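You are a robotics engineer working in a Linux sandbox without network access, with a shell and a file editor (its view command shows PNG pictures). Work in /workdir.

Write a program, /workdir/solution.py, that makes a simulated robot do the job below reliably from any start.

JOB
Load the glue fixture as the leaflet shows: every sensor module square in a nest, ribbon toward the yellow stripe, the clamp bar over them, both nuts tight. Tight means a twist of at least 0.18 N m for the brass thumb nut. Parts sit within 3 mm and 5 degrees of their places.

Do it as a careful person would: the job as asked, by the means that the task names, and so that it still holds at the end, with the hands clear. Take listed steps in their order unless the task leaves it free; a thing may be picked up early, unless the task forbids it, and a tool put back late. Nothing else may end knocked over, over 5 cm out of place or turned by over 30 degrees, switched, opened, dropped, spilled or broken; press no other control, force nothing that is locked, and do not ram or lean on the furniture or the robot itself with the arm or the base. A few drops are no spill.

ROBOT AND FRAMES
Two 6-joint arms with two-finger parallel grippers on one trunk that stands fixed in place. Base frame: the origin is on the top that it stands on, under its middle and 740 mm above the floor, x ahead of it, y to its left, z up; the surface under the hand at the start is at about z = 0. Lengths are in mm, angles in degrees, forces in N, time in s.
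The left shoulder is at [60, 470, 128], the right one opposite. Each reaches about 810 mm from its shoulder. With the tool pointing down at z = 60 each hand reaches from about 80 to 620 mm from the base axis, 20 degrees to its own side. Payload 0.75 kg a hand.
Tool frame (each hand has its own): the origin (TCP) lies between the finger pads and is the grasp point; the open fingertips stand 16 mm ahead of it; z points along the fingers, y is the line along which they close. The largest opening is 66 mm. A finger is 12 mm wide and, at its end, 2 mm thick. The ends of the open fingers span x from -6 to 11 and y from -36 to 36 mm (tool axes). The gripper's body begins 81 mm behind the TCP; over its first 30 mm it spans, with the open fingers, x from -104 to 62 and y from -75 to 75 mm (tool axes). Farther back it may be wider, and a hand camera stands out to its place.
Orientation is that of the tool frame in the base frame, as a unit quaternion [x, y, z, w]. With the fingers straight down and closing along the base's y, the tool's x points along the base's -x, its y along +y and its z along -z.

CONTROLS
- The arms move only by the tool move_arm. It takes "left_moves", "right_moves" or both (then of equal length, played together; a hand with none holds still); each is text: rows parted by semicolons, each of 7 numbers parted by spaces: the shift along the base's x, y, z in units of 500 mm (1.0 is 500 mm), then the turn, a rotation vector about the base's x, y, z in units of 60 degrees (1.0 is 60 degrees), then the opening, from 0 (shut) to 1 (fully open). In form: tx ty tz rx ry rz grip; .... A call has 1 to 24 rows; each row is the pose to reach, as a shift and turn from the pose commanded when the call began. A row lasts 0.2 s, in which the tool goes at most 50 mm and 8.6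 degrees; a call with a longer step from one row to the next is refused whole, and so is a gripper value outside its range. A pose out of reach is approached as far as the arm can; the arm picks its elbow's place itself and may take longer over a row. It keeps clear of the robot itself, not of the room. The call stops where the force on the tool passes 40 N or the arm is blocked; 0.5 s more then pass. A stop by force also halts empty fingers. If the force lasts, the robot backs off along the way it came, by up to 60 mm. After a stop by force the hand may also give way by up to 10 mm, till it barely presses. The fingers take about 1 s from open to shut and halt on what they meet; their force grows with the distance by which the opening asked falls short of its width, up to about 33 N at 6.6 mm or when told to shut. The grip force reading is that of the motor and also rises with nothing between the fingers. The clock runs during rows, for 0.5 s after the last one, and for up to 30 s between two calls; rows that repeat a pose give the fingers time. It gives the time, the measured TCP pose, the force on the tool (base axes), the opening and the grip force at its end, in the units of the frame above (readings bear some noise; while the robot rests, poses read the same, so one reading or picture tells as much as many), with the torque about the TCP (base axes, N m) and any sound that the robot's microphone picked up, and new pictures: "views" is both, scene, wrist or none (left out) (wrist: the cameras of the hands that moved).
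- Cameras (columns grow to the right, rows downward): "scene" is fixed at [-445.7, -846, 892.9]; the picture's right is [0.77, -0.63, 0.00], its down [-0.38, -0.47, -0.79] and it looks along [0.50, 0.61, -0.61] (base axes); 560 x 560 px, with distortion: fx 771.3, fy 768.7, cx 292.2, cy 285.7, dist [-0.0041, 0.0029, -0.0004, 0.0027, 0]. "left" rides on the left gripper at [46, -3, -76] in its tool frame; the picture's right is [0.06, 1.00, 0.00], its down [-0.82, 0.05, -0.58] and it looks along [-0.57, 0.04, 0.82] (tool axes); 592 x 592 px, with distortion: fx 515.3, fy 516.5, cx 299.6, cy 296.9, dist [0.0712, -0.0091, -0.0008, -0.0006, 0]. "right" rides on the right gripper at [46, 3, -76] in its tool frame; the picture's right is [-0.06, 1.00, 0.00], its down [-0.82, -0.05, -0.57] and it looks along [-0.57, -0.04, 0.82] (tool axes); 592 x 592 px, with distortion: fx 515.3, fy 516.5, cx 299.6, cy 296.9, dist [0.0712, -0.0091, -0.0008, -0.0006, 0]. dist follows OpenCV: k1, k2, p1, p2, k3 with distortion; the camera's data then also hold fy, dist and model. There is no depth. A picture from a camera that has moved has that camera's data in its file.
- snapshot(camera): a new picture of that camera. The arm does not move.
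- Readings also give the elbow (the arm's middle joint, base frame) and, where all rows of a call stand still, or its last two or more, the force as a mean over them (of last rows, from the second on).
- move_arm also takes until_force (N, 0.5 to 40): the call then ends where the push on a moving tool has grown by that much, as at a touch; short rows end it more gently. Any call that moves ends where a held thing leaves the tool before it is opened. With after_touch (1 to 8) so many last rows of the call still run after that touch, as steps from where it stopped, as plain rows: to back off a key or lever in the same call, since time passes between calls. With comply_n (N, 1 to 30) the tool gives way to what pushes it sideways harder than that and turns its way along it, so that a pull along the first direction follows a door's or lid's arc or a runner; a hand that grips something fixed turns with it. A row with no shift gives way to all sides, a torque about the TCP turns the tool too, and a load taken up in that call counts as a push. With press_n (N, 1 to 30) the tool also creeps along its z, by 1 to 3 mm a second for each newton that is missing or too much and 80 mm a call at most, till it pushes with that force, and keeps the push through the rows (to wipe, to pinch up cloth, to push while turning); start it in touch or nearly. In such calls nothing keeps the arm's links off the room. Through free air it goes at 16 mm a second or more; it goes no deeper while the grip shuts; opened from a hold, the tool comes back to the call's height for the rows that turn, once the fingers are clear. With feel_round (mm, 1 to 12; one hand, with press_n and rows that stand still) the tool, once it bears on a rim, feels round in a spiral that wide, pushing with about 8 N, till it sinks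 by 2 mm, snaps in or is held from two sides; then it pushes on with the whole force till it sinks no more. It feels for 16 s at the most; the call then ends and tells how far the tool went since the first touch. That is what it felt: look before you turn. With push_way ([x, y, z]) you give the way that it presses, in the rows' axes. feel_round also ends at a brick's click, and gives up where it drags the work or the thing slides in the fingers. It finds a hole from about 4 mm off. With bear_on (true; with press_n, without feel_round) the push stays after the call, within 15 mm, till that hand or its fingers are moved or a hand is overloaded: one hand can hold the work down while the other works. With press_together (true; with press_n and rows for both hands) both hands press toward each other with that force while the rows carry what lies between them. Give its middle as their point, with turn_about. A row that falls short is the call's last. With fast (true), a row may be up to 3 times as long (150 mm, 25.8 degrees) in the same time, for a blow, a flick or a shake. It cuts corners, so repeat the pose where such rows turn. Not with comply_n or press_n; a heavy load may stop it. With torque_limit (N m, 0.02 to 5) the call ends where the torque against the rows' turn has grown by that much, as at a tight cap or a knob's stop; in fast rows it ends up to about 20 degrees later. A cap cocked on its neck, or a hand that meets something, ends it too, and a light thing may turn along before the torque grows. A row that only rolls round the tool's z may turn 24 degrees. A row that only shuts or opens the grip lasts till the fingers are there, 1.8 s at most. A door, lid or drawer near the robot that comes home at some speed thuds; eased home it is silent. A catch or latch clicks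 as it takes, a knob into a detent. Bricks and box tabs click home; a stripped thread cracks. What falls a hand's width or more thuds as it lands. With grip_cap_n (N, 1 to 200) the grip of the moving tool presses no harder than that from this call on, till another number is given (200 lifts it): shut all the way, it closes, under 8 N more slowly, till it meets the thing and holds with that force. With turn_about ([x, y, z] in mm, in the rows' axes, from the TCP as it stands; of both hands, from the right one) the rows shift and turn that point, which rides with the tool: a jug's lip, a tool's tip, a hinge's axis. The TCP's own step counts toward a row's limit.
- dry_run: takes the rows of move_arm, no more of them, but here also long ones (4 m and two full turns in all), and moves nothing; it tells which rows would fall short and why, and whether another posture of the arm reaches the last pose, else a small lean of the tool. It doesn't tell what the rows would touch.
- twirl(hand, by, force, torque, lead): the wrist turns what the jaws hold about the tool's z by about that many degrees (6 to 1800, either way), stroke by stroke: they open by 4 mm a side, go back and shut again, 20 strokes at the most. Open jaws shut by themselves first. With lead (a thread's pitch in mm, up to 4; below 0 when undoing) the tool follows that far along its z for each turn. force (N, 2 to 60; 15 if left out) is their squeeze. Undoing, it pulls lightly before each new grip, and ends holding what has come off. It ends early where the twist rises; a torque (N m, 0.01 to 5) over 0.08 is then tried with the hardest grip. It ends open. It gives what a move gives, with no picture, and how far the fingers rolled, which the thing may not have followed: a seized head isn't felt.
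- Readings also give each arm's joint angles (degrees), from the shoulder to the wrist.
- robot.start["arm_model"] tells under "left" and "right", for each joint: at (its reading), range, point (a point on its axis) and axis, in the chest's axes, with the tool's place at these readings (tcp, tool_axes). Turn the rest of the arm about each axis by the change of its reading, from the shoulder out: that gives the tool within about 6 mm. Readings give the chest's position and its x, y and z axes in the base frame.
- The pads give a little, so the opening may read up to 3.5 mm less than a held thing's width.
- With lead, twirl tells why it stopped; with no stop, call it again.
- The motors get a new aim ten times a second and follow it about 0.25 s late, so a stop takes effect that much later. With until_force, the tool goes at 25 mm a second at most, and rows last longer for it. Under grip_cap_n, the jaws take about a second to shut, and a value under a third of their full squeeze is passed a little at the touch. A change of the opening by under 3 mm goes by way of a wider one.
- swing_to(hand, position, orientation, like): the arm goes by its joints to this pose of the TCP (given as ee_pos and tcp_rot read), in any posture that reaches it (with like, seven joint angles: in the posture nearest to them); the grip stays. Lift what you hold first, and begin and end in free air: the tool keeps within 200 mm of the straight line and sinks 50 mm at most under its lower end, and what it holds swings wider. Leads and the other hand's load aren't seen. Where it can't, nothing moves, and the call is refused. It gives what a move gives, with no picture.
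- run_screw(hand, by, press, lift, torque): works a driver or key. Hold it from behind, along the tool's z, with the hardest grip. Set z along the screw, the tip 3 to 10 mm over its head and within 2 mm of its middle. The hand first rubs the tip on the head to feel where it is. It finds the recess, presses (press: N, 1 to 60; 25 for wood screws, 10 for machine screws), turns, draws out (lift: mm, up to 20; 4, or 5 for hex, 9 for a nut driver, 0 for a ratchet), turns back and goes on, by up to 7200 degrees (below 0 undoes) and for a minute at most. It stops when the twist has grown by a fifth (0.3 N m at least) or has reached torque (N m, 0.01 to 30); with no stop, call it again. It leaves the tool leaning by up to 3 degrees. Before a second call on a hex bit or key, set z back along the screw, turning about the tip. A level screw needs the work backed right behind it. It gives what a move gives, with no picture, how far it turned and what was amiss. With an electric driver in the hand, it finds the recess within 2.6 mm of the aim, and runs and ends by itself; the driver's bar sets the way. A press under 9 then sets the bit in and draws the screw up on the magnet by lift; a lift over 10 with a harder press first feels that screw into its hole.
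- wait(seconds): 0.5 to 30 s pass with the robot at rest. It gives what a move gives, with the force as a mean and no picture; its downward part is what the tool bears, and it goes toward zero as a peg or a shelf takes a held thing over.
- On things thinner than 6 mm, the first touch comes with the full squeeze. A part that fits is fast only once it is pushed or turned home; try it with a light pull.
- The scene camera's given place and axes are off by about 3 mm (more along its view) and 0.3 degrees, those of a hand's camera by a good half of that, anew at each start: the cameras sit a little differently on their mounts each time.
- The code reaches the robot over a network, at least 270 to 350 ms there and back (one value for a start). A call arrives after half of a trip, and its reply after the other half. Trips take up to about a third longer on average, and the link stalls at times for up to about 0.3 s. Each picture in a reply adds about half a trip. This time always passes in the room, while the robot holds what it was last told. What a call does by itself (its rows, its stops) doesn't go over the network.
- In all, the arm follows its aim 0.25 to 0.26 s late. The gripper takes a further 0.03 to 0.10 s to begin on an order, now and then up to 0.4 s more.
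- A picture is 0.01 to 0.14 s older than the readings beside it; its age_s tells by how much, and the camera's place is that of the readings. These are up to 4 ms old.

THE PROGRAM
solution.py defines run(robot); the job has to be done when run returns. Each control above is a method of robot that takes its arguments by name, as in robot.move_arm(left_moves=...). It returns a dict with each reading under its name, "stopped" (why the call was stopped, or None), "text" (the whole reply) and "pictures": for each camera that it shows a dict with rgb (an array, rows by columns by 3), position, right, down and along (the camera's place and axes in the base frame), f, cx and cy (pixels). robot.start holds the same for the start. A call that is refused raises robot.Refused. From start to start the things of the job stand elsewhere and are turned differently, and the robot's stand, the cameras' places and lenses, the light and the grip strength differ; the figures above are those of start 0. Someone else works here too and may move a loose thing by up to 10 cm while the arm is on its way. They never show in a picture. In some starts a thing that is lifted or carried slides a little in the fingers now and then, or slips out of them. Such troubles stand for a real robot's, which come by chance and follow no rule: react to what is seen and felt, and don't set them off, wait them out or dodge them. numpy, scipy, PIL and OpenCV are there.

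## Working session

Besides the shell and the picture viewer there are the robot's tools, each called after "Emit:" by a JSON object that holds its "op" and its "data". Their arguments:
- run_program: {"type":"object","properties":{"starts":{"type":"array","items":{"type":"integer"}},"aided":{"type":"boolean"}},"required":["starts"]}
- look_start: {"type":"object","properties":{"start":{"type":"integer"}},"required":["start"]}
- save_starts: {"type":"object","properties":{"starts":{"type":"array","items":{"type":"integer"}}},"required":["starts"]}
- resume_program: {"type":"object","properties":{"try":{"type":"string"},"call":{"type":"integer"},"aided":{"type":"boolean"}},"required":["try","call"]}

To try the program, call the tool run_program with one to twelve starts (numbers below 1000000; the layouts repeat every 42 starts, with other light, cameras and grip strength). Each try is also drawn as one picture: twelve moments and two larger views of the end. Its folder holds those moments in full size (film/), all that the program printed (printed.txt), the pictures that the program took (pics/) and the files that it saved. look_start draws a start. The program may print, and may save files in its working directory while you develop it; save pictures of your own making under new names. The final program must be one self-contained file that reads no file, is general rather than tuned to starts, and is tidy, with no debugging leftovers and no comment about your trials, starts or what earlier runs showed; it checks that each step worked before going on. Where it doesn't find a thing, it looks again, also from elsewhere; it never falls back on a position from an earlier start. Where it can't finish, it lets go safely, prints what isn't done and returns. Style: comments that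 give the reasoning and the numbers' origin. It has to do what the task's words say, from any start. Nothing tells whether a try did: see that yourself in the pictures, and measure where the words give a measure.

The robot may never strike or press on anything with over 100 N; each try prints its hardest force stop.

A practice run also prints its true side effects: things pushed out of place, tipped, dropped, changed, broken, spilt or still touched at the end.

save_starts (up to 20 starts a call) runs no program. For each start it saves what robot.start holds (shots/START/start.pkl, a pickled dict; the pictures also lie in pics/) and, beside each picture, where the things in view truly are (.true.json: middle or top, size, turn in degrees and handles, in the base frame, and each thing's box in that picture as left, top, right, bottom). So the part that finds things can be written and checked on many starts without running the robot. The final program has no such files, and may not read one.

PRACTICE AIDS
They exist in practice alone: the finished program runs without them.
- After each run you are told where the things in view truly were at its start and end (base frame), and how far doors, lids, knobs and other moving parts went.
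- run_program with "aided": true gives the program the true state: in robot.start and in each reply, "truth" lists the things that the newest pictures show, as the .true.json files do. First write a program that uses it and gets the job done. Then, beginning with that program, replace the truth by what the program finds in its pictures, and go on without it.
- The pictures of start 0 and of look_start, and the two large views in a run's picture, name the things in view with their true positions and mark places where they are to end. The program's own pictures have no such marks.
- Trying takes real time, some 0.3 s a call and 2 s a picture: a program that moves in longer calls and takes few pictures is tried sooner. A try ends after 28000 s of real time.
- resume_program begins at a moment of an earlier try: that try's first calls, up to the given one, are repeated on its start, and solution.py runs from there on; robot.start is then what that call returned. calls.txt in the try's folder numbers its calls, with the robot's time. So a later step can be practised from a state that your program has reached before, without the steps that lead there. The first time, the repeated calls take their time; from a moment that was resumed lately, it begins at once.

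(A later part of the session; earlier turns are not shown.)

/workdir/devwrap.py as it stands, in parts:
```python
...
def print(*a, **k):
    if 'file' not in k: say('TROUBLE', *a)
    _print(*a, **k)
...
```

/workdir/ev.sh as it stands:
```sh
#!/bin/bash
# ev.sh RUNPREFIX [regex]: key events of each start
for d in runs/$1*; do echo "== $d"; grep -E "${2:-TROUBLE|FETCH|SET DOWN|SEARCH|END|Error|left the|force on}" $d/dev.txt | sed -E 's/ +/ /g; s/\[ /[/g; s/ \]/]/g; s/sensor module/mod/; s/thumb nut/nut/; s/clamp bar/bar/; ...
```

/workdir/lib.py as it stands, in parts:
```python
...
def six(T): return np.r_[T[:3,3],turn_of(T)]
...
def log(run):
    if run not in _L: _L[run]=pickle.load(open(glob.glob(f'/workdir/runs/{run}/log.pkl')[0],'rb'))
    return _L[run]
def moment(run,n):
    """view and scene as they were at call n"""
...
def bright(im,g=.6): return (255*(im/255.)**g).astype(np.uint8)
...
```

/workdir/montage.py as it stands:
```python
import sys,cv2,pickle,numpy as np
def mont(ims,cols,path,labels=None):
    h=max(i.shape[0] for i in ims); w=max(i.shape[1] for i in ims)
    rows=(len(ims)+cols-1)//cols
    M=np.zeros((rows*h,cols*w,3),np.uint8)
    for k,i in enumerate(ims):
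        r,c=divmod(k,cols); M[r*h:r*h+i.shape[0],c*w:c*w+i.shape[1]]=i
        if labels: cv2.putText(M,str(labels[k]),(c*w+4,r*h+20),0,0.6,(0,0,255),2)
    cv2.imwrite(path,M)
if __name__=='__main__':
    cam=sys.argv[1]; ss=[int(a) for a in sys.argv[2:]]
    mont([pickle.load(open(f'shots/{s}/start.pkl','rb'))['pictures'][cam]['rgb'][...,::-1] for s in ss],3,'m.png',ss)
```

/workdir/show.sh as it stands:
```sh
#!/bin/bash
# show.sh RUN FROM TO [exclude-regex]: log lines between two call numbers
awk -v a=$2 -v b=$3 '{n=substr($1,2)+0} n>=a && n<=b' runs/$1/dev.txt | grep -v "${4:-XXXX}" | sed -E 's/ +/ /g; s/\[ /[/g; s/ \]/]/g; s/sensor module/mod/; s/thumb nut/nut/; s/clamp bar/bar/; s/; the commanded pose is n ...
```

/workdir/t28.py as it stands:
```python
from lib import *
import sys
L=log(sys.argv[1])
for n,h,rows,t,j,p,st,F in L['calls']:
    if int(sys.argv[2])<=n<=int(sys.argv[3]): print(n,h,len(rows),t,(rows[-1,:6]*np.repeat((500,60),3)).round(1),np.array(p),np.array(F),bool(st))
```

Emit:
{"op": "run_program", "data": {"starts": [7,12,18,19,20,21,23,24], "aided": true}}

```text
start 7: the program ran to its end; ended at 1551 s after 790 calls; force stops 1, the hardest at 59 N; side effects: none; picture: runs/034_start7/film.png
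truly, at the start (base frame, mm): sensor module middle [379.0, 374.0, 14.0], turned 126.0 degrees; sensor module middle [103.0, 150.0, 14.0], turned -99.0 degrees; sensor module middle [343.0, 71.0, 14.0], turned 164.0 degrees; sensor module middle [262.0, 24.0, 33.0], turned -81.0 degrees; clamp bar middle [297.0, -258.0, 4.0], turned 81.0 degrees; brass thumb nut middle [136.0, -114.0, 8.0], turned -10.0 degrees; brass thumb nut middle [355.0, -52.0, 8.0], turned 9.0 degrees; leaflet middle [546.0, -61.0, 133.0], turned -97.0 degrees; blue carrier tray middle [260.0, 335.0, 4.0], turned -90.0 degrees
truly, at the end (base frame, mm): sensor module middle [260.0, 125.0, 30.0], turned 0.0 degrees; sensor module middle [260.0, 75.0, 30.0], turned 0.0 degrees; sensor module middle [259.0, 25.0, 30.0], turned 0.0 degrees; sensor module middle [260.0, -25.0, 30.0], turned 0.0 degrees; clamp bar middle [260.0, 49.0, 32.0], turned -90.0 degrees; brass thumb nut middle [260.0, -68.0, 43.0], turned 50.0 degrees; brass thumb nut middle [260.0, 168.0, 43.0], turned 131.0 degrees; blue carrier tray middle [260.0, 335.0, 4.0], turned -90.0 degrees
Trying anew: the sensor module is not where it was
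Trying anew: the left arm was stopped (stopped in row 9 (left hand): the force on the tool passed its limit at 59 N (the readings are from after the stop); the commanded pose is now the measured one)

start 12: the program ran to its end; ended at 976 s after 454 calls; force stops 0; side effects: none; picture: runs/034_start12/film.png
truly, at the start (base frame, mm): sensor module middle [89.0, 199.0, 14.0], turned 179.0 degrees; sensor module middle [283.0, 585.0, 14.0], turned -20.0 degrees; sensor module middle [155.0, 174.0, 14.0], turned 66.0 degrees; sensor module middle [262.0, 124.0, 33.0], turned -81.0 degrees; clamp bar middle [409.0, -113.0, 4.0], turned -80.0 degrees; brass thumb nut middle [163.0, -186.0, 8.0], turned -161.0 degrees; brass thumb nut middle [200.0, -77.0, 8.0], turned -8.0 degrees; blue carrier tray middle [260.0, 435.0, 4.0], turned -90.0 degrees; leaflet middle [576.0, 165.0, 133.0], turned -89.0 degrees
truly, at the end (base frame, mm): sensor module middle [260.0, 174.0, 30.0], turned 0.0 degrees; sensor module middle [260.0, 225.0, 30.0], turned 1.0 degrees; sensor module middle [259.0, 126.0, 30.0], turned 0.0 degrees; sensor module middle [260.0, 75.0, 30.0], turned 0.0 degrees; clamp bar middle [260.0, 150.0, 32.0], turned -90.0 degrees; brass thumb nut middle [260.0, 32.0, 43.0], turned -96.0 degrees; brass thumb nut middle [260.0, 268.0, 43.0], turned 85.0 degrees; blue carrier tray middle [260.0, 435.0, 4.0], turned -90.0 degrees; leaflet middle [576.0, 165.0, 133.0], turned -89.0 degrees

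start 18: the program ran to its end; ended at 1290 s after 628 calls; force stops 0; side effects: none; picture: runs/034_start18/film.png
truly, at the start (base frame, mm): sensor module middle [367.0, 124.0, 14.0], turned 32.0 degrees; sensor module middle [394.0, -28.0, 14.0], turned 48.0 degrees; sensor module middle [134.0, -119.0, 14.0], turned 178.0 degrees; sensor module middle [262.0, -176.0, 33.0], turned -81.0 degrees; clamp bar middle [350.0, -560.0, 4.0], turned -88.0 degrees; brass thumb nut middle [329.0, -59.0, 8.0], turned 69.0 degrees; brass thumb nut middle [277.0, -324.0, 8.0], turned 99.0 degrees; leaflet middle [551.0, -251.0, 133.0], turned -90.0 degrees
truly, at the end (base frame, mm): sensor module middle [259.0, -75.0, 30.0], turned 0.0 degrees; sensor module middle [260.0, -126.0, 30.0], turned 0.0 degrees; sensor module middle [260.0, -175.0, 30.0], turned 0.0 degrees; sensor module middle [261.0, -224.0, 30.0], turned 0.0 degrees; clamp bar middle [259.0, -151.0, 32.0], turned -90.0 degrees; brass thumb nut middle [260.0, -32.0, 43.0], turned 169.0 degrees; brass thumb nut middle [260.0, -268.0, 43.0], turned -103.0 degrees; leaflet middle [551.0, -251.0, 133.0], turned -90.0 degrees
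Trying anew: the sensor module is not where it was
Trying anew: the sensor module does not show as it should

start 19: the program ran to its end; ended at 1032 s after 481 calls; force stops 0; side effects: none; picture: runs/034_start19/film.png
truly, at the start (base frame, mm): sensor module middle [308.0, 170.0, 14.0], turned -140.0 degrees; sensor module middle [317.0, 114.0, 14.0], turned 6.0 degrees; sensor module middle [131.0, 127.0, 14.0], turned -54.0 degrees; sensor module middle [212.0, -76.0, 33.0], turned -81.0 degrees; clamp bar middle [112.0, -204.0, 4.0], turned 112.0 degrees; brass thumb nut middle [360.0, -56.0, 8.0], turned -78.0 degrees; brass thumb nut middle [414.0, -433.0, 8.0], turned 145.0 degrees; leaflet middle [506.0, -145.0, 133.0], turned -86.0 degrees; blue carrier tray middle [210.0, 235.0, 4.0], turned -90.0 degrees
truly, at the end (base frame, mm): sensor module middle [210.0, 25.0, 30.0], turned 0.0 degrees; sensor module middle [210.0, -75.0, 30.0], turned 0.0 degrees; sensor module middle [211.0, -26.0, 30.0], turned 0.0 degrees; sensor module middle [210.0, -124.0, 30.0], turned 0.0 degrees; clamp bar middle [211.0, -51.0, 32.0], turned -90.0 degrees; brass thumb nut middle [210.0, 68.0, 43.0], turned 18.0 degrees; brass thumb nut middle [210.0, -168.0, 43.0], turned -62.0 degrees; blue carrier tray middle [210.0, 235.0, 4.0], turned -90.0 degrees; leaflet middle [506.0, -145.0, 133.0], turned -86.0 degrees

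start 20: the program ran to its end; ended at 1451 s after 821 calls; force stops 0; side effects: none; picture: runs/034_start20/film.png
truly, at the start (base frame, mm): sensor module middle [261.0, 377.0, 14.0], turned -10.0 degrees; sensor module middle [400.0, 270.0, 14.0], turned 111.0 degrees; sensor module middle [298.0, 179.0, 14.0], turned 172.0 degrees; sensor module middle [212.0, -76.0, 33.0], turned -81.0 degrees; clamp bar middle [357.0, -367.0, 4.0], turned -46.0 degrees; brass thumb nut middle [167.0, -300.0, 8.0], turned 167.0 degrees; brass thumb nut middle [57.0, -314.0, 8.0], turned 164.0 degrees; leaflet middle [469.0, 2.0, 133.0], turned -82.0 degrees; blue carrier tray middle [210.0, 235.0, 4.0], turned -90.0 degrees
truly, at the end (base frame, mm): sensor module middle [210.0, 25.0, 30.0], turned 0.0 degrees; sensor module middle [210.0, -24.0, 30.0], turned 0.0 degrees; sensor module middle [211.0, -76.0, 30.0], turned 0.0 degrees; sensor module middle [210.0, -125.0, 30.0], turned 0.0 degrees; clamp bar middle [211.0, -51.0, 32.0], turned -90.0 degrees; brass thumb nut middle [210.0, 68.0, 43.0], turned 75.0 degrees; brass thumb nut middle [210.0, -168.0, 43.0], turned -8.0 degrees; blue carrier tray middle [210.0, 235.0, 4.0], turned -90.0 degrees
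Trying anew: the right arm was stopped (stopped in row 6 (right hand): the held thing left the tool; the commanded pose is now the measured one)
Trying anew: there is no room to grip the thumb nut that way
Trying anew: there is no room to grip the thumb nut that way

start 21: the program ran to its end; ended at 1161 s after 549 calls; force stops 0; side effects: none; picture: runs/034_start21/film.png
truly, at the start (base frame, mm): sensor module middle [55.0, 73.0, 14.0], turned 175.0 degrees; sensor module middle [323.0, 49.0, 14.0], turned -78.0 degrees; sensor module middle [76.0, 273.0, 14.0], turned 138.0 degrees; sensor module middle [209.0, -33.0, 33.0], turned -83.0 degrees; clamp bar middle [261.0, -351.0, 4.0], turned -166.0 degrees; brass thumb nut middle [154.0, -238.0, 8.0], turned 10.0 degrees; brass thumb nut middle [308.0, -252.0, 8.0], turned 125.0 degrees; leaflet middle [493.0, 47.0, 133.0], turned -87.0 degrees; blue carrier tray middle [210.0, 285.0, 4.0], turned -90.0 degrees
truly, at the end (base frame, mm): sensor module middle [209.0, 26.0, 30.0], turned 0.0 degrees; sensor module middle [211.0, -26.0, 30.0], turned 0.0 degrees; sensor module middle [210.0, 75.0, 30.0], turned 0.0 degrees; sensor module middle [210.0, -74.0, 30.0], turned 0.0 degrees; clamp bar middle [210.0, -1.0, 32.0], turned -90.0 degrees; brass thumb nut middle [210.0, 118.0, 43.0], turned -104.0 degrees; brass thumb nut middle [210.0, -118.0, 43.0], turned -171.0 degrees; blue carrier tray middle [210.0, 285.0, 4.0], turned -90.0 degrees

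start 23: the program ran to its end; ended at 1097 s after 518 calls; force stops 0; side effects: none; picture: runs/034_start23/film.png
truly, at the start (base frame, mm): sensor module middle [352.0, -4.0, 14.0], turned 57.0 degrees; sensor module middle [354.0, 178.0, 14.0], turned -15.0 degrees; sensor module middle [155.0, 77.0, 14.0], turned 71.0 degrees; sensor module middle [262.0, -126.0, 33.0], turned -81.0 degrees; clamp bar middle [286.0, -422.0, 4.0], turned -108.0 degrees; brass thumb nut middle [159.0, -228.0, 8.0], turned 12.0 degrees; brass thumb nut middle [449.0, -319.0, 8.0], turned -41.0 degrees; blue carrier tray middle [260.0, 185.0, 4.0], turned -90.0 degrees
truly, at the end (base frame, mm): sensor module middle [261.0, -124.0, 30.0], turned 0.0 degrees; sensor module middle [260.0, -25.0, 30.0], turned 0.0 degrees; sensor module middle [260.0, -75.0, 30.0], turned 0.0 degrees; sensor module middle [260.0, -176.0, 30.0], turned 0.0 degrees; clamp bar middle [260.0, -100.0, 32.0], turned -90.0 degrees; brass thumb nut middle [260.0, 18.0, 43.0], turned -67.0 degrees; brass thumb nut middle [260.0, -218.0, 43.0], turned -108.0 degrees; blue carrier tray middle [260.0, 185.0, 4.0], turned -90.0 degrees

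start 24: the program ran to its end; ended at 905 s after 442 calls; force stops 0; side effects: none; picture: runs/034_start24/film.png
truly, at the start (base frame, mm): sensor module middle [313.0, 281.0, 14.0], turned 123.0 degrees; sensor module middle [127.0, 358.0, 14.0], turned -34.0 degrees; sensor module middle [257.0, 102.0, 14.0], turned 95.0 degrees; sensor module middle [162.0, -76.0, 33.0], turned -81.0 degrees; clamp bar middle [201.0, -351.0, 4.0], turned -100.0 degrees; brass thumb nut middle [-26.0, -299.0, 8.0], turned 88.0 degrees; brass thumb nut middle [264.0, -86.0, 8.0], turned 115.0 degrees; leaflet middle [444.0, 4.0, 133.0], turned -88.0 degrees; blue carrier tray middle [160.0, 235.0, 4.0], turned -90.0 degrees
truly, at the end (base frame, mm): sensor module middle [159.0, -25.0, 30.0], turned 0.0 degrees; sensor module middle [159.0, 26.0, 30.0], turned 0.0 degrees; sensor module middle [160.0, -76.0, 30.0], turned 0.0 degrees; sensor module middle [161.0, -124.0, 30.0], turned 0.0 degrees; clamp bar middle [139.0, -54.0, 35.0], turned -73.0 degrees; brass thumb nut middle [-26.0, -299.0, 8.0], turned 88.0 degrees; brass thumb nut middle [264.0, -86.0, 8.0], turned 115.0 degrees; blue carrier tray middle [160.0, 235.0, 4.0], turned -90.0 degrees
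Trying anew: the fixture does not show as it should
Trying anew: there is no room to grip the sensor module that way
Trying anew: the sensor module lies otherwise than it seemed
Trying anew: the right arm was stopped (stopped in row 17 (right hand): the held thing left the tool; the commanded pose is now the measured one)
Trying anew: a clamp bar is nowhere to be seen
Trying anew: a clamp bar is nowhere to be seen
Not in place: clamp bar, thumb nut
```

```bash
cd /workdir && N=30 ./ev.sh 034 'TROUBLE|FETCH|SET DOWN|SEARCH|END|Error|left the|force on|WRUNG'; ls runs/034_start7; cat runs/034_start7/printed.txt | tail -20
```

```text
== runs/034_start12
[330 710s] WRUNG 0.33 25.2
[448 962s] WRUNG 0.34 25.1
[454 976s] END [('ule', True), ('ule', True), ('ule', True), ('ule', True), ('bar', True), ('nut', True), ('nut', True)] real 1629 s cpu 59
== runs/034_start18
[123 277s] TROUBLE the mod is not where it was
[124 279s] SEARCH [array([132.3, -119.7, -0.6])]
[214 453s] TROUBLE the mod does not show as it should
[215 455s] SET DOWN [170. -40. 0. 0. 0. 89.5]
[478 975s] WRUNG 0.32 29.5
[622 1278s] WRUNG 0.33 28.9
[628 1290s] END [('ule', True), ('ule', True), ('ule', True), ('ule', True), ('bar', True), ('nut', True), ('nut', True)] real 2040 s cpu 66
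== runs/034_start19
[353 745s] WRUNG 0.36 32.8
[475 1019s] WRUNG 0.32 32.2
[481 1031s] END [('ule', True), ('ule', True), ('ule', True), ('ule', True), ('bar', True), ('nut', True), ('nut', True)] real 1613 s cpu 57
== runs/034_start20
[224 468s] move_arm stopped: stopped in row 6 (right hand): the held thing left the tool
[224 468s] TROUBLE the right arm was stopped (stopped in row 6 (right hand): the held thing left the tool)
[226 470s] SEARCH [array([355.3, -283.5, 65.])]
[573 1072s] WRUNG 0.34 21.3
[614 1106s] TROUBLE there is no room to grip the nut that way
[648 1124s] TROUBLE there is no room to grip the nut that way
[815 1440s] WRUNG 0.32 20.9
[821 1451s] END [('ule', True), ('ule', True), ('ule', True), ('ule', True), ('bar', True), ('nut', True), ('nut', True)] real 2219 s cpu 62
== runs/034_start21
[285 562s] SET DOWN [120. 30. 0. 0. 0. -0.4]
[409 850s] WRUNG 0.35 32.9
[543 1148s] WRUNG 0.33 32.5
[549 1160s] END [('ule', True), ('ule', True), ('ule', True), ('ule', True), ('bar', True), ('nut', True), ('nut', True)] real 1892 s cpu 65
== runs/034_start23
[371 778s] WRUNG 0.34 33.1
[512 1086s] WRUNG 0.38 33.0
[518 1097s] END [('ule', True), ('ule', True), ('ule', True), ('ule', True), ('bar', True), ('nut', True), ('nut', True)] real 1681 s cpu 58
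== runs/034_start24
[85 225s] TROUBLE the fixture does not show as it should
[86 227s] SET DOWN [250. 0. 0. 0. 0. 89.2]
[203 440s] TROUBLE there is no room to grip the mod that way
[206 440s] FETCH mod [131.1 365.3 -2.9 0. 0. -35.6]
[250 477s] SET DOWN [290. 360. 0. 0. 0. -0.8]
[264 502s] TROUBLE the mod lies otherwise than it seemed
[340 634s] move_arm stopped: stopped in row 17 (right hand): the held thing left the tool
[340 634s] TROUBLE the right arm was stopped (stopped in row 17 (right hand): the held thing left the tool)
[343 638s] SEARCH [array([146.5, -40.8, 54.6])]
[394 770s] TROUBLE a bar is nowhere to be seen
[394 770s] SEARCH []
[442 904s] TROUBLE a bar is nowhere to be seen
[442 904s] END [('nut', False), ('nut', False), ('ule', True), ('ule', True), ('ule', True), ('ule', True)] real 1381 s cpu 93
[442 904s] TROUBLE Not in place: bar, nut
== runs/034_start7
[110 275s] TROUBLE the mod is not where it was
[110 275s] SEARCH [array([103.6, 150.3, -2.6])]
[230 505s] SET DOWN [120. 0. 0. -0. -0. -149.8]
[449 938s] move_arm stopped: stopped in row 9 (left hand): the force on the tool passed its limit at 59 N (the readings are from after the s
[449 938s] TROUBLE the left arm was stopped (stopped in row 9 (left hand): the force on the tool passed its limit at 59 N (the readings are 
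[563 1113s] WRUNG 0.32 21.1
[783 1534s] WRUNG 0.29 21.3
[790 1551s] END [('ule', True), ('ule', True), ('ule', True), ('ule', True), ('bar', True), ('nut', True), ('nut', True)] real 2470 s cpu 65
calls.txt
dev.txt
film
film.png
log.pkl
pics
printed.txt
solution.py
Trying anew: the sensor module is not where it was
Trying anew: the left arm was stopped (stopped in row 9 (left hand): the force on the tool passed its limit at 59 N (the readings are from after the stop); the commanded pose is now the measured one)
```

```bash
cd /workdir && ./show.sh 034_start7 425 470 | cut -c1-220 | head -70; python t28.py 034_start7 444 451
```

```text
[425 902s] roll 3 False twist 116.5 M -0.18 tips [4.7 119. 41.5] tilt 1.0 w 23.7 lag [-0.8 1.1 2.8] F [2.2, 0.1, -2.3]
[426 904s] roll 3 False twist 119.1 M -0.24 tips [5.2 118.8 41.7] tilt 1.0 w 23.7 lag [-0.8 1. 3.1] F [3.6, -4.6, -5.0]
[427 905s] roll 3 False twist 121.8 M -0.24 tips [5.8 118.8 41.6] tilt 1.0 w 23.7 lag [-0.6 1. 3.5] F [3.0, -1.7, -0.6]
[429 908s] opening 38 -> 37.5
[430 909s] slow [1.2 -0.8 0.7 -0.5 -0.2 0.5]
[431 912s] slow [-0.3 0.5 -1.3 0.3 0.2 -0.1]
[432 913s] slow [0.2 -0.5 -0.2 -0.2 -0.1 -0.]
[432 913s] nudge from [1.1 -0.8 -0.5 -0.4 -0.1 0.4]
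[434 917s] settled [0.2 -0.2 -0.6 -0.4 0.1 0.1]
[435 918s] opening 0 -> 24.3
[436 919s] roll 3 False twist 125.5 M -0.17 tips [1. 118.4 41.2] tilt 0.4 w 24.3 lag [-1.2 1.8 2.5] F [-0.5, 0.9, 1.8]
[437 921s] roll 3 False twist 128.2 M -0.25 tips [1.3 118.1 41.3] tilt 0.4 w 24.3 lag [-0.9 1.8 2.8] F [-1.0, 0.7, -1.3]
[438 922s] roll 3 False twist 131.2 M -0.21 tips [1.5 118.1 41.4] tilt 0.4 w 24.5 lag [-0.9 1.8 2.8] F [-0.4, 1.7, -0.2]
[439 923s] roll 3 False twist 134.2 M -0.20 tips [1.8 117.9 41.5] tilt 0.4 w 24.4 lag [-0.8 1.8 2.8] F [-0.3, 1.1, -0.4]
[440 925s] roll 3 False twist 137.2 M -0.24 tips [2.5 117.9 41.8] tilt 0.4 w 24.5 lag [-0.7 1.8 2.9] F [-0.7, 0.5, -0.5]
[441 926s] roll 3 False twist 140.9 M -0.11 tips [2.9 117.3 41.7] tilt 0.5 w 24.2 lag [-0.4 1.7 2.2] F [1.0, -1.4, 0.1]
[442 928s] roll 3 False twist 143.3 M -0.15 tips [3.4 116.9 41.9] tilt 0.9 w 24.3 lag [-0.5 1.4 2.4] F [3.5, -3.9, -0.2]
[443 929s] roll 3 False twist 146.1 M -0.16 tips [4.2 116.3 41.8] tilt 1.0 w 23.9 lag [-0.5 1.3 2.6] F [1.2, -1.8, -1.6]
[444 930s] roll 3 False twist 149.1 M -0.20 tips [4.7 115.9 41.8] tilt 1.0 w 23.8 lag [-0.4 1.2 2.6] F [4.5, -6.5, -1.3]
[445 931s] roll 3 False twist 151.8 M -0.25 tips [4.9 115.6 42.] tilt 1.1 w 23.8 lag [-0.2 1.2 2.9] F [5.3, -5.9, -0.8]
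[446 932s] roll 3 False twist 155.5 M -0.12 tips [5.4 114.9 42.] tilt 1.3 w 23.3 lag [-0. 1. 2.2] F [6.6, -8.4, 0.4]
[448 935s] opening 38 -> 37.4
[449 938s] move_arm stopped: stopped in row 9 (left hand): the force on the tool passed its limit at 59 N (the readings are from after the stop)
[449 938s] TROUBLE Trying anew: the left arm was stopped (stopped in row 9 (left hand): the force on the tool passed its limit at 59 N (the readings a
[452 943s] fixture 0.96/356 [-0. -0.1 0.4 -0. -0.5 0.]
[454 946s] fixture 0.96/299 [-0.3 0.3 0.9 -0. 2.6 -0.1]
[455 948s] slow [-0.1 -0. 0.9 0. -0. -0.1]
[456 950s] slow [-0.5 0.4 -0.3 0.1 -0.1 -0.]
[457 952s] slow [0. -0.2 0.2 -0.1 -0. -0.]
[457 952s] nudge from [-0.5 0.3 -0.1 0. -0.1 -0.]
[458 953s] settled [0.1 -0.4 -0.1 -0.1 -0.4 0.2]
[459 954s] opening 0 -> 24.5
[459 954s] SCREW [0.2 117.6 40.9]
[460 957s] pushed [-0.1 0.1 -2.6 0.2 0.1 -0.2]
[461 958s] move_arm stopped: stopped in row 3 (left hand): the torque grew by the amount asked
[461 958s] roll 154 0.12 True twist 8.8 M 0.02 tips [0.6 116.3 40.] tilt 0.3 w 25.0 lag [0. -0. -0.] F [2.1, -2.4, -0.2]
[463 961s] opening 37 -> 36.4
[464 963s] roll -168 False twist -159.6 M 0.01 tips [0.4 115.9 45.4] tilt 0.6 w 36.4 lag [0.5 1.8 -0.2] F [-1.5, 2.7, -2.3]
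[465 965s] slow [-0.2 0.3 -4.4 -0.6 -0.4 -0.4]
[466 968s] slow [-0.3 0.8 -0.7 -0.3 -0. -0.2]
[467 970s] slow [-1.3 0.4 -1.3 0.3 0.1 0.2]
[468 971s] slow [0. -0.2 0.1 -0. -0. 0.1]
[468 971s] nudge from [-1.6 1. -0.2 -0.1 0. 0.]
444 left 2 930.0 [ 0.   0.   0.   0.  -0.1 -3. ] [262.3 164.   58.2] [ 4.5 -6.5 -1.3] False
445 left 2 931.3 [ 0.   0.   0.   0.  -0.1 -3. ] [262.5 163.8  58.4] [ 5.3 -5.9 -0.8] False
446 left 2 932.5 [ 0.   0.   0.   0.  -0.1 -3. ] [263.  163.2  58.4] [ 6.6 -8.4  0.4] False
447 left 3 934.0 [ 5.5 -3.6  1.1 -0.9 -1.1 -0.3] [262.9 163.1  58.4] [-3.5  2.7 -0.1] False
448 left 1 935.3 [ 0.  0.  0. -0.  0. -0.] [263.2 162.9  58.4] [ 1.  -0.5 -0.8] False
449 left 16 937.9 [  0.    0.    0.  -10.6  18.3 315.8] [269.4 188.6  58.8] [-2.9  3.7  0.9] True
450 left 4 939.6 [ 2.4 -4.3 35.  -1.7 -1.  -0.2] [271.3 184.5  86.1] [ 0.4 -1.  -4. ] False
451 left 5 941.6 [-15.3 -19.2  35.   -1.7   2.6  14.4] [257.9 164.8 120.1] [ 0.8 -1.2 -3.7] False
```

```bash
cd /workdir && ./show.sh 034_start24 325 345 | cut -c1-220 | head -50;  python t28.py 034_start24 336 345; ./show.sh 034_start20 215 232 | cut -c1-220 | head -50
```

```text
[325 599s] slow [0.1 0.3 -0.3 -0.1 0.1 0.]
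[325 599s] nudge from [0. -0. -0.6 -0.1 0. 0.]
[330 608s] settled [-0.3 0.4 -0.2 -0.1 0. -0.3]
[331 610s] opening 0 -> 45.6
[333 613s] bar 0.76/586 moved [-0.1 0.1 -0.4 -0.1 0.2 -0.] at [41.2 -300.6 9.9 -0.1 0.1 -9.9] true [41. -301. 10.] yaw -10 tilt 0
[333 613s] INSERT [0. 0. 28. 0. 0. 0.] q [41.5 -16.9 149.7 -0. 47. -37.7]
[336 620s] bar 0.33/250 moved [0.1 -0.3 0.8 -0.6 -3.1 -0.] at [12.4 -2.3 67.8 -0.7 -3.7 1.9] true [14. -4. 66.] yaw 6 tilt 16
[336 620s] bar 0.82/515 moved [0.3 1. -0.9 15.9 -1.4 3.7] at [12.5 -1. 66.2 15.8 -1.7 5.7] true [14. -4. 66.] yaw 6 tilt 16
[336 620s] fixture 0.88/256 [-1.7 0.6 1.1 -0.2 0. 0.]
[336 620s] off_slot [26.5 69.1] rel [14.3 -1.7 37.1 15.9 -1.7 5.7] tips [-0.2 0.3 4.1]
[338 624s] bar 0.16/100 moved [0. -0.8 1.3 -1.7 -0.6 -0.3] at [8.2 0.2 58.3 -0.9 -0.7 0.6] true [9. -1. 57.] yaw 9 tilt 11
[338 624s] bar 0.76/470 moved [0.9 -1.5 0. 9.1 -5.5 7.] at [9.1 -0.5 57. 9.9 -5.6 7.9] true [9. -1. 57.] yaw 9 tilt 11
[338 624s] fixture 0.90/422 [0. -0.1 0.4 -0.1 -0.2 0.]
[338 624s] off_slot [26.4 48.1] rel [9.2 -0.4 28.6 9.9 -5.5 7.9] tips [-0.4 2.5 3.8]
[340 634s] move_arm stopped: stopped in row 17 (right hand): the held thing left the tool
[340 634s] TROUBLE Trying anew: the right arm was stopped (stopped in row 17 (right hand): the held thing left the tool)
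[342 636s] opening 12 -> 11.9
[343 638s] SEARCH [array([146.5, -40.8, 54.6])]
[345 641s] fixture 0.60/571 [-0.7 -0.2 -0.1 -0.3 0.4 0.]
[345 641s] bar 0.73/410 moved [-0.8 -8.7 12.2 -9.7 -24.8 0.3] at [-19.4 -3.8 30.2 -5.5 -26.2 18.7] true [-21. -4. 31.] yaw 17 tilt 26
[345 641s] bar 0.73/411 moved [0.2 -0.3 0.6 -0.2 -0.4 0.] at [-19.4 -4. 30.9 -5.6 -26.6 18.7] true [-21. -4. 31.] yaw 17 tilt 26
336 right 1 619.8 [ 0.  0.  0. -0.  0. -0.] [179.  -44.5  85.4] [ 3.5 -6.6 -2.7] False
337 right 8 622.9 [-11.6   6.9 -10.5 -15.2   0.6  -7.3] [174.9 -36.7  76.8] [ 6.2 -7.  -2.1] False
338 right 1 624.0 [ 0.  0.  0.  0. -0. -0.] [174.8 -36.6  76.4] [ 5.7 -8.3 -1.6] False
339 right 20 629.5 [-1.6  0.7 -5.1 -4.7  2.7 -4.7] [174.3 -36.2  71.3] [ 9.5 -4.  -1.3] False
340 right 20 633.7 [-3.5  1.2 -4.9 -4.9  2.6 -4.6] [150. -32.  67.] [ 0.2  1.9 -0.2] True
341 right 1 634.8 [ 0.  0.  0.  0. -0.  0.] [150.1 -32.1  66.9] [-0.7  2.2  0.9] False
342 right 1 636.1 [ 0.  0.  0.  0. -0.  0.] [150.2 -32.   67. ] [-1.  -2.7 -1. ] False
343 right 4 637.8 [ 0.8  4.5 31.   2.7 -0.6 -0.3] [151.5 -29.1  87.4] [ 1.1  4.2 -3.5] False
344 right 7 640.2 [ -8.1 -86.  132.8  15.4  -5.7  14.7] [ 146.3 -108.7  229. ] [1.1 7.8 3.1] False
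345 right 1 641.3 [ 0.  0.  0. -0. -0. -0.] [ 146.3 -108.9  228.8] [2.  7.9 2.7] False
[215 452s] slow [-0.2 -0.3 -0.3 -0. 0.2 0.]
[216 454s] slow [1. 0.1 2.2 -0.2 -0.1 0.1]
[217 455s] slow [0.3 0.8 -0.2 0.1 -0.3 -0.1]
[217 455s] nudge from [1.3 0.9 -0.5 -0.1 -0.4 -0.]
[219 458s] settled [-0.2 0.3 -0.9 -0.2 0. 0.1]
[220 461s] opening 0 -> 45.9
[222 463s] bar 0.79/641 moved [-0. -0.2 0.4 0. -0.2 -0.] at [146.8 -317.2 11.4 0.1 0.4 43.9] true [147. -317. 11.] yaw 44 tilt 0
[222 463s] INSERT [0. 0. 28. 0. 0. 0.] q [19.6 4.2 125.8 0.4 50.6 -114.1]
[224 468s] move_arm stopped: stopped in row 6 (right hand): the held thing left the tool
[224 468s] TROUBLE Trying anew: the right arm was stopped (stopped in row 6 (right hand): the held thing left the tool)
[226 470s] opening 12 -> 12.3
[226 470s] SEARCH [array([355.3, -283.5, 65.])]
[228 475s] bar 0.88/406 moved [0.3 4.4 0.9 0.5 -0.4 0.2] at [147.8 -246.5 0.9 0.6 -0.2 33.7] true [150. -247. 0.] yaw 33 tilt 0
[228 475s] bar 0.88/409 moved [0. 0. 0. 0. -0.2 0.] at [147.8 -246.5 0.9 0.7 -0.5 33.7] true [150. -247. 0.] yaw 33 tilt 0
[228 475s] REVIEW
[230 481s] fixture 0.91/963 [-1.5 -0.6 -0.6 -0.3 0.4 0.2]
[230 481s] mod 0.77/89 moved [0.4 1. -0.8 -0.4 -0.9 -0.9] at [0.4 76. 15.2 -0.4 -0.9 -0.9] true [0. 75. 16.5] yaw 0 tilt 0
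[230 481s] SEATED True mod
[230 481s] mod 0.74/101 moved [0.5 1.2 -0.3 0.1 -2.2 -1.] at [0.5 26.2 15.7 0.1 -2.2 -1.] true [0. 26. 16.5] yaw 0 tilt 0
[230 481s] SEATED True mod
[230 481s] mod 0.78/108 moved [1.6 0.3 -2. 0.5 -1.7 -0.4] at [1.6 -24.7 14. 0.5 -1.7 -0.4] true [1. -26. 16.5] yaw 0 tilt 0
[230 481s] SEATED True mod
[230 481s] mod 0.71/116 moved [-0.5 1.3 0.7 2.6 0.8 0.1] at [-0.5 -73.7 16.7 2.6 0.8 0.1] true [0. -74. 16.5] yaw 0 tilt 0
[230 481s] SEATED True mod
[230 481s] PICK right bar [355.3 -297.3 0.9 0.7 -0.5 33.2] lean 0 width 45.8
[232 487s] bar 0.87/517 moved [1.7 -2.6 0.1 -0.4 -0.2 -0.4] at [150.5 -247.7 1. 0.4 -0.8 33.3] true [150. -247. 0.] yaw 33 tilt 0
[232 487s] bar 0.87/517 moved [0. -0. -0. -0. -0. 0.] at [150.5 -247.7 1. 0.4 -0.8 33.3] true [150. -247. 0.] yaw 33 tilt 0
```

View /workdir/runs/034_start24/film.png

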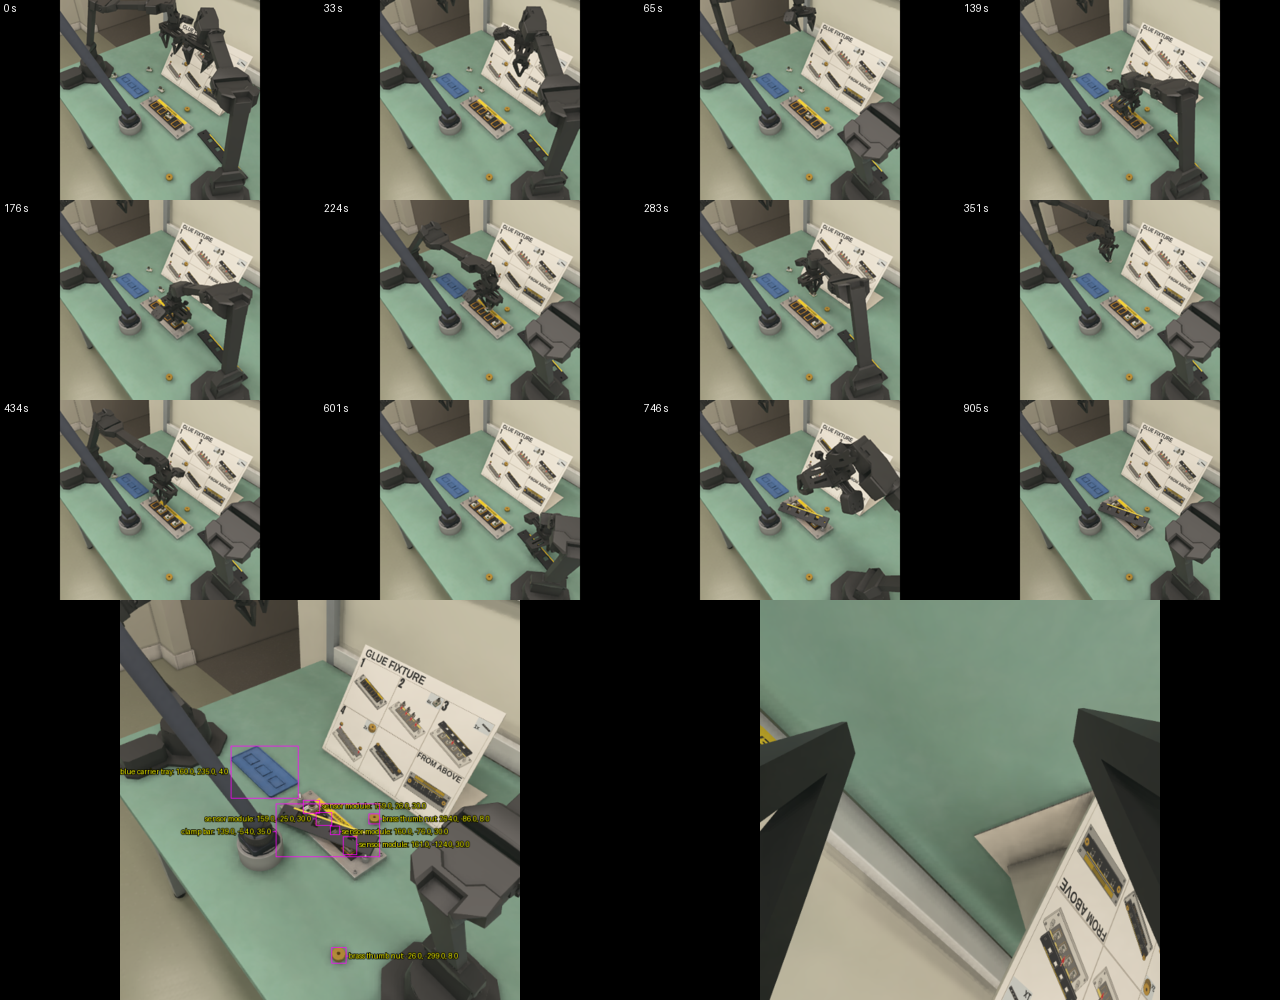

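```bash
cd /workdir && python t28.py 034_start24 330 337; cat > t31.py <<'E'
from lib import *
ims=[]
for n in (333,336,338,345):
    V,S=moment('034_start24',n); ims.append(bright(V.rgb[...,::-1].copy())); print(n, six(V.arm.tool), [(t['name'],t['centre'],t['yaw'],t['tilt']) for t in V.truth if 'bar' in t['name']])
cv2.imwrite('m.png',np.vstack([np.hstack(ims[:2]),np.hstack(ims[2:])]))
L=log('034_start24')
for c in L['calls']:
    if c[0] in (334,335):
        print(c[0]); print(c[2][:,:6]*np.repeat((500,60),3))
print(six(S.fixture.T))
E
python t31.py
```

```text
330 right 5 608.3 [ 0.9  0.4  0.   0.1 -0.3 -0.3] [ 206.9 -347.4   17.9] [-1.1 -0.4 -1. ] False
331 right 1 610.4 [ 0.  0.  0.  0. -0. -0.] [ 207.4 -346.9   17.9] [0.  0.8 3.7] False
332 right 4 612.0 [ 2.6  1.4 14.6  0.3 -0.6 -0.2] [ 207.1 -348.5   28. ] [ 1.1  1.  -7.5] False
333 right 1 613.1 [0. 0. 0. 0. 0. 0.] [ 207.3 -348.3   28.2] [ 0.4  0.2 -7.4] False
334 right 5 615.3 [ 1.4 -2.1 53.9 -0.4 -0.6 -1. ] [ 210.7 -349.2   81.5] [ 2.3  0.1 -7.3] False
335 right 12 618.6 [-47.2 307.6   3.9   1.7  -0.3   8.6] [179.  -44.6  85.4] [ 4.2 -9.5 -3.3] False
336 right 1 619.8 [ 0.  0.  0. -0.  0. -0.] [179.  -44.5  85.4] [ 3.5 -6.6 -2.7] False
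337 right 8 622.9 [-11.6   6.9 -10.5 -15.2   0.6  -7.3] [174.9 -36.7  76.8] [ 6.2 -7.  -2.1] False
333 [ 202.96 -343.56   28.71 -114.66  138.37   -0.03] [('clamp bar', [201.0, -351.0, 14.0], -100.0, 0)]
336 [ 177.06  -44.51   85.85 -128.09  125.44   -0.75] [('clamp bar', [174.0, -54.0, 70.0], -84.0, 16)]
338 [ 173.79  -37.44   75.36  115.26 -122.48   14.42] [('clamp bar', [169.0, -51.0, 61.0], -81.0, 11)]
345 [ 142.8  -108.61  227.62  123.87 -124.77    5.61] [('clamp bar', [139.0, -54.0, 35.0], -73.0, 26)]
334
[[ 0.44 -0.03  5.98 -0.03 -0.1  -0.11]
 [ 0.79 -0.6  17.95 -0.15 -0.24 -0.33]
 [ 1.2  -1.37 35.91 -0.3  -0.41 -0.67]
 [ 1.41 -1.84 47.88 -0.39 -0.52 -0.9 ]
 [ 1.45 -2.12 53.87 -0.43 -0.56 -1.01]]
335
[[  7.97   7.66  -1.87  -0.25   0.31   0.06]
 [ 23.9   23.43  -1.88  -0.2    0.31   0.16]
 [ 30.63  56.65  -1.23   0.05   0.22   1.39]
 [ 33.33  90.4   -0.78   0.15   0.23   2.46]
 [ 32.43 124.26  -0.11   0.37   0.12   3.46]
 [ 27.7  157.79   0.54   0.59   0.03   4.42]
 [ 19.29 190.62   1.12   0.82  -0.06   5.33]
 [  7.38 222.32   1.86   1.04  -0.14   6.2 ]
 [ -7.83 252.58   2.58   1.26  -0.21   7.04]
 [-26.11 281.08   3.25   1.49  -0.26   7.85]
 [-39.88 298.97   3.73   1.64  -0.29   8.37]
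 [-47.23 307.56   3.9    1.72  -0.31   8.63]]
[165.23 -45.96   0.     0.     0.    -0.76]
```

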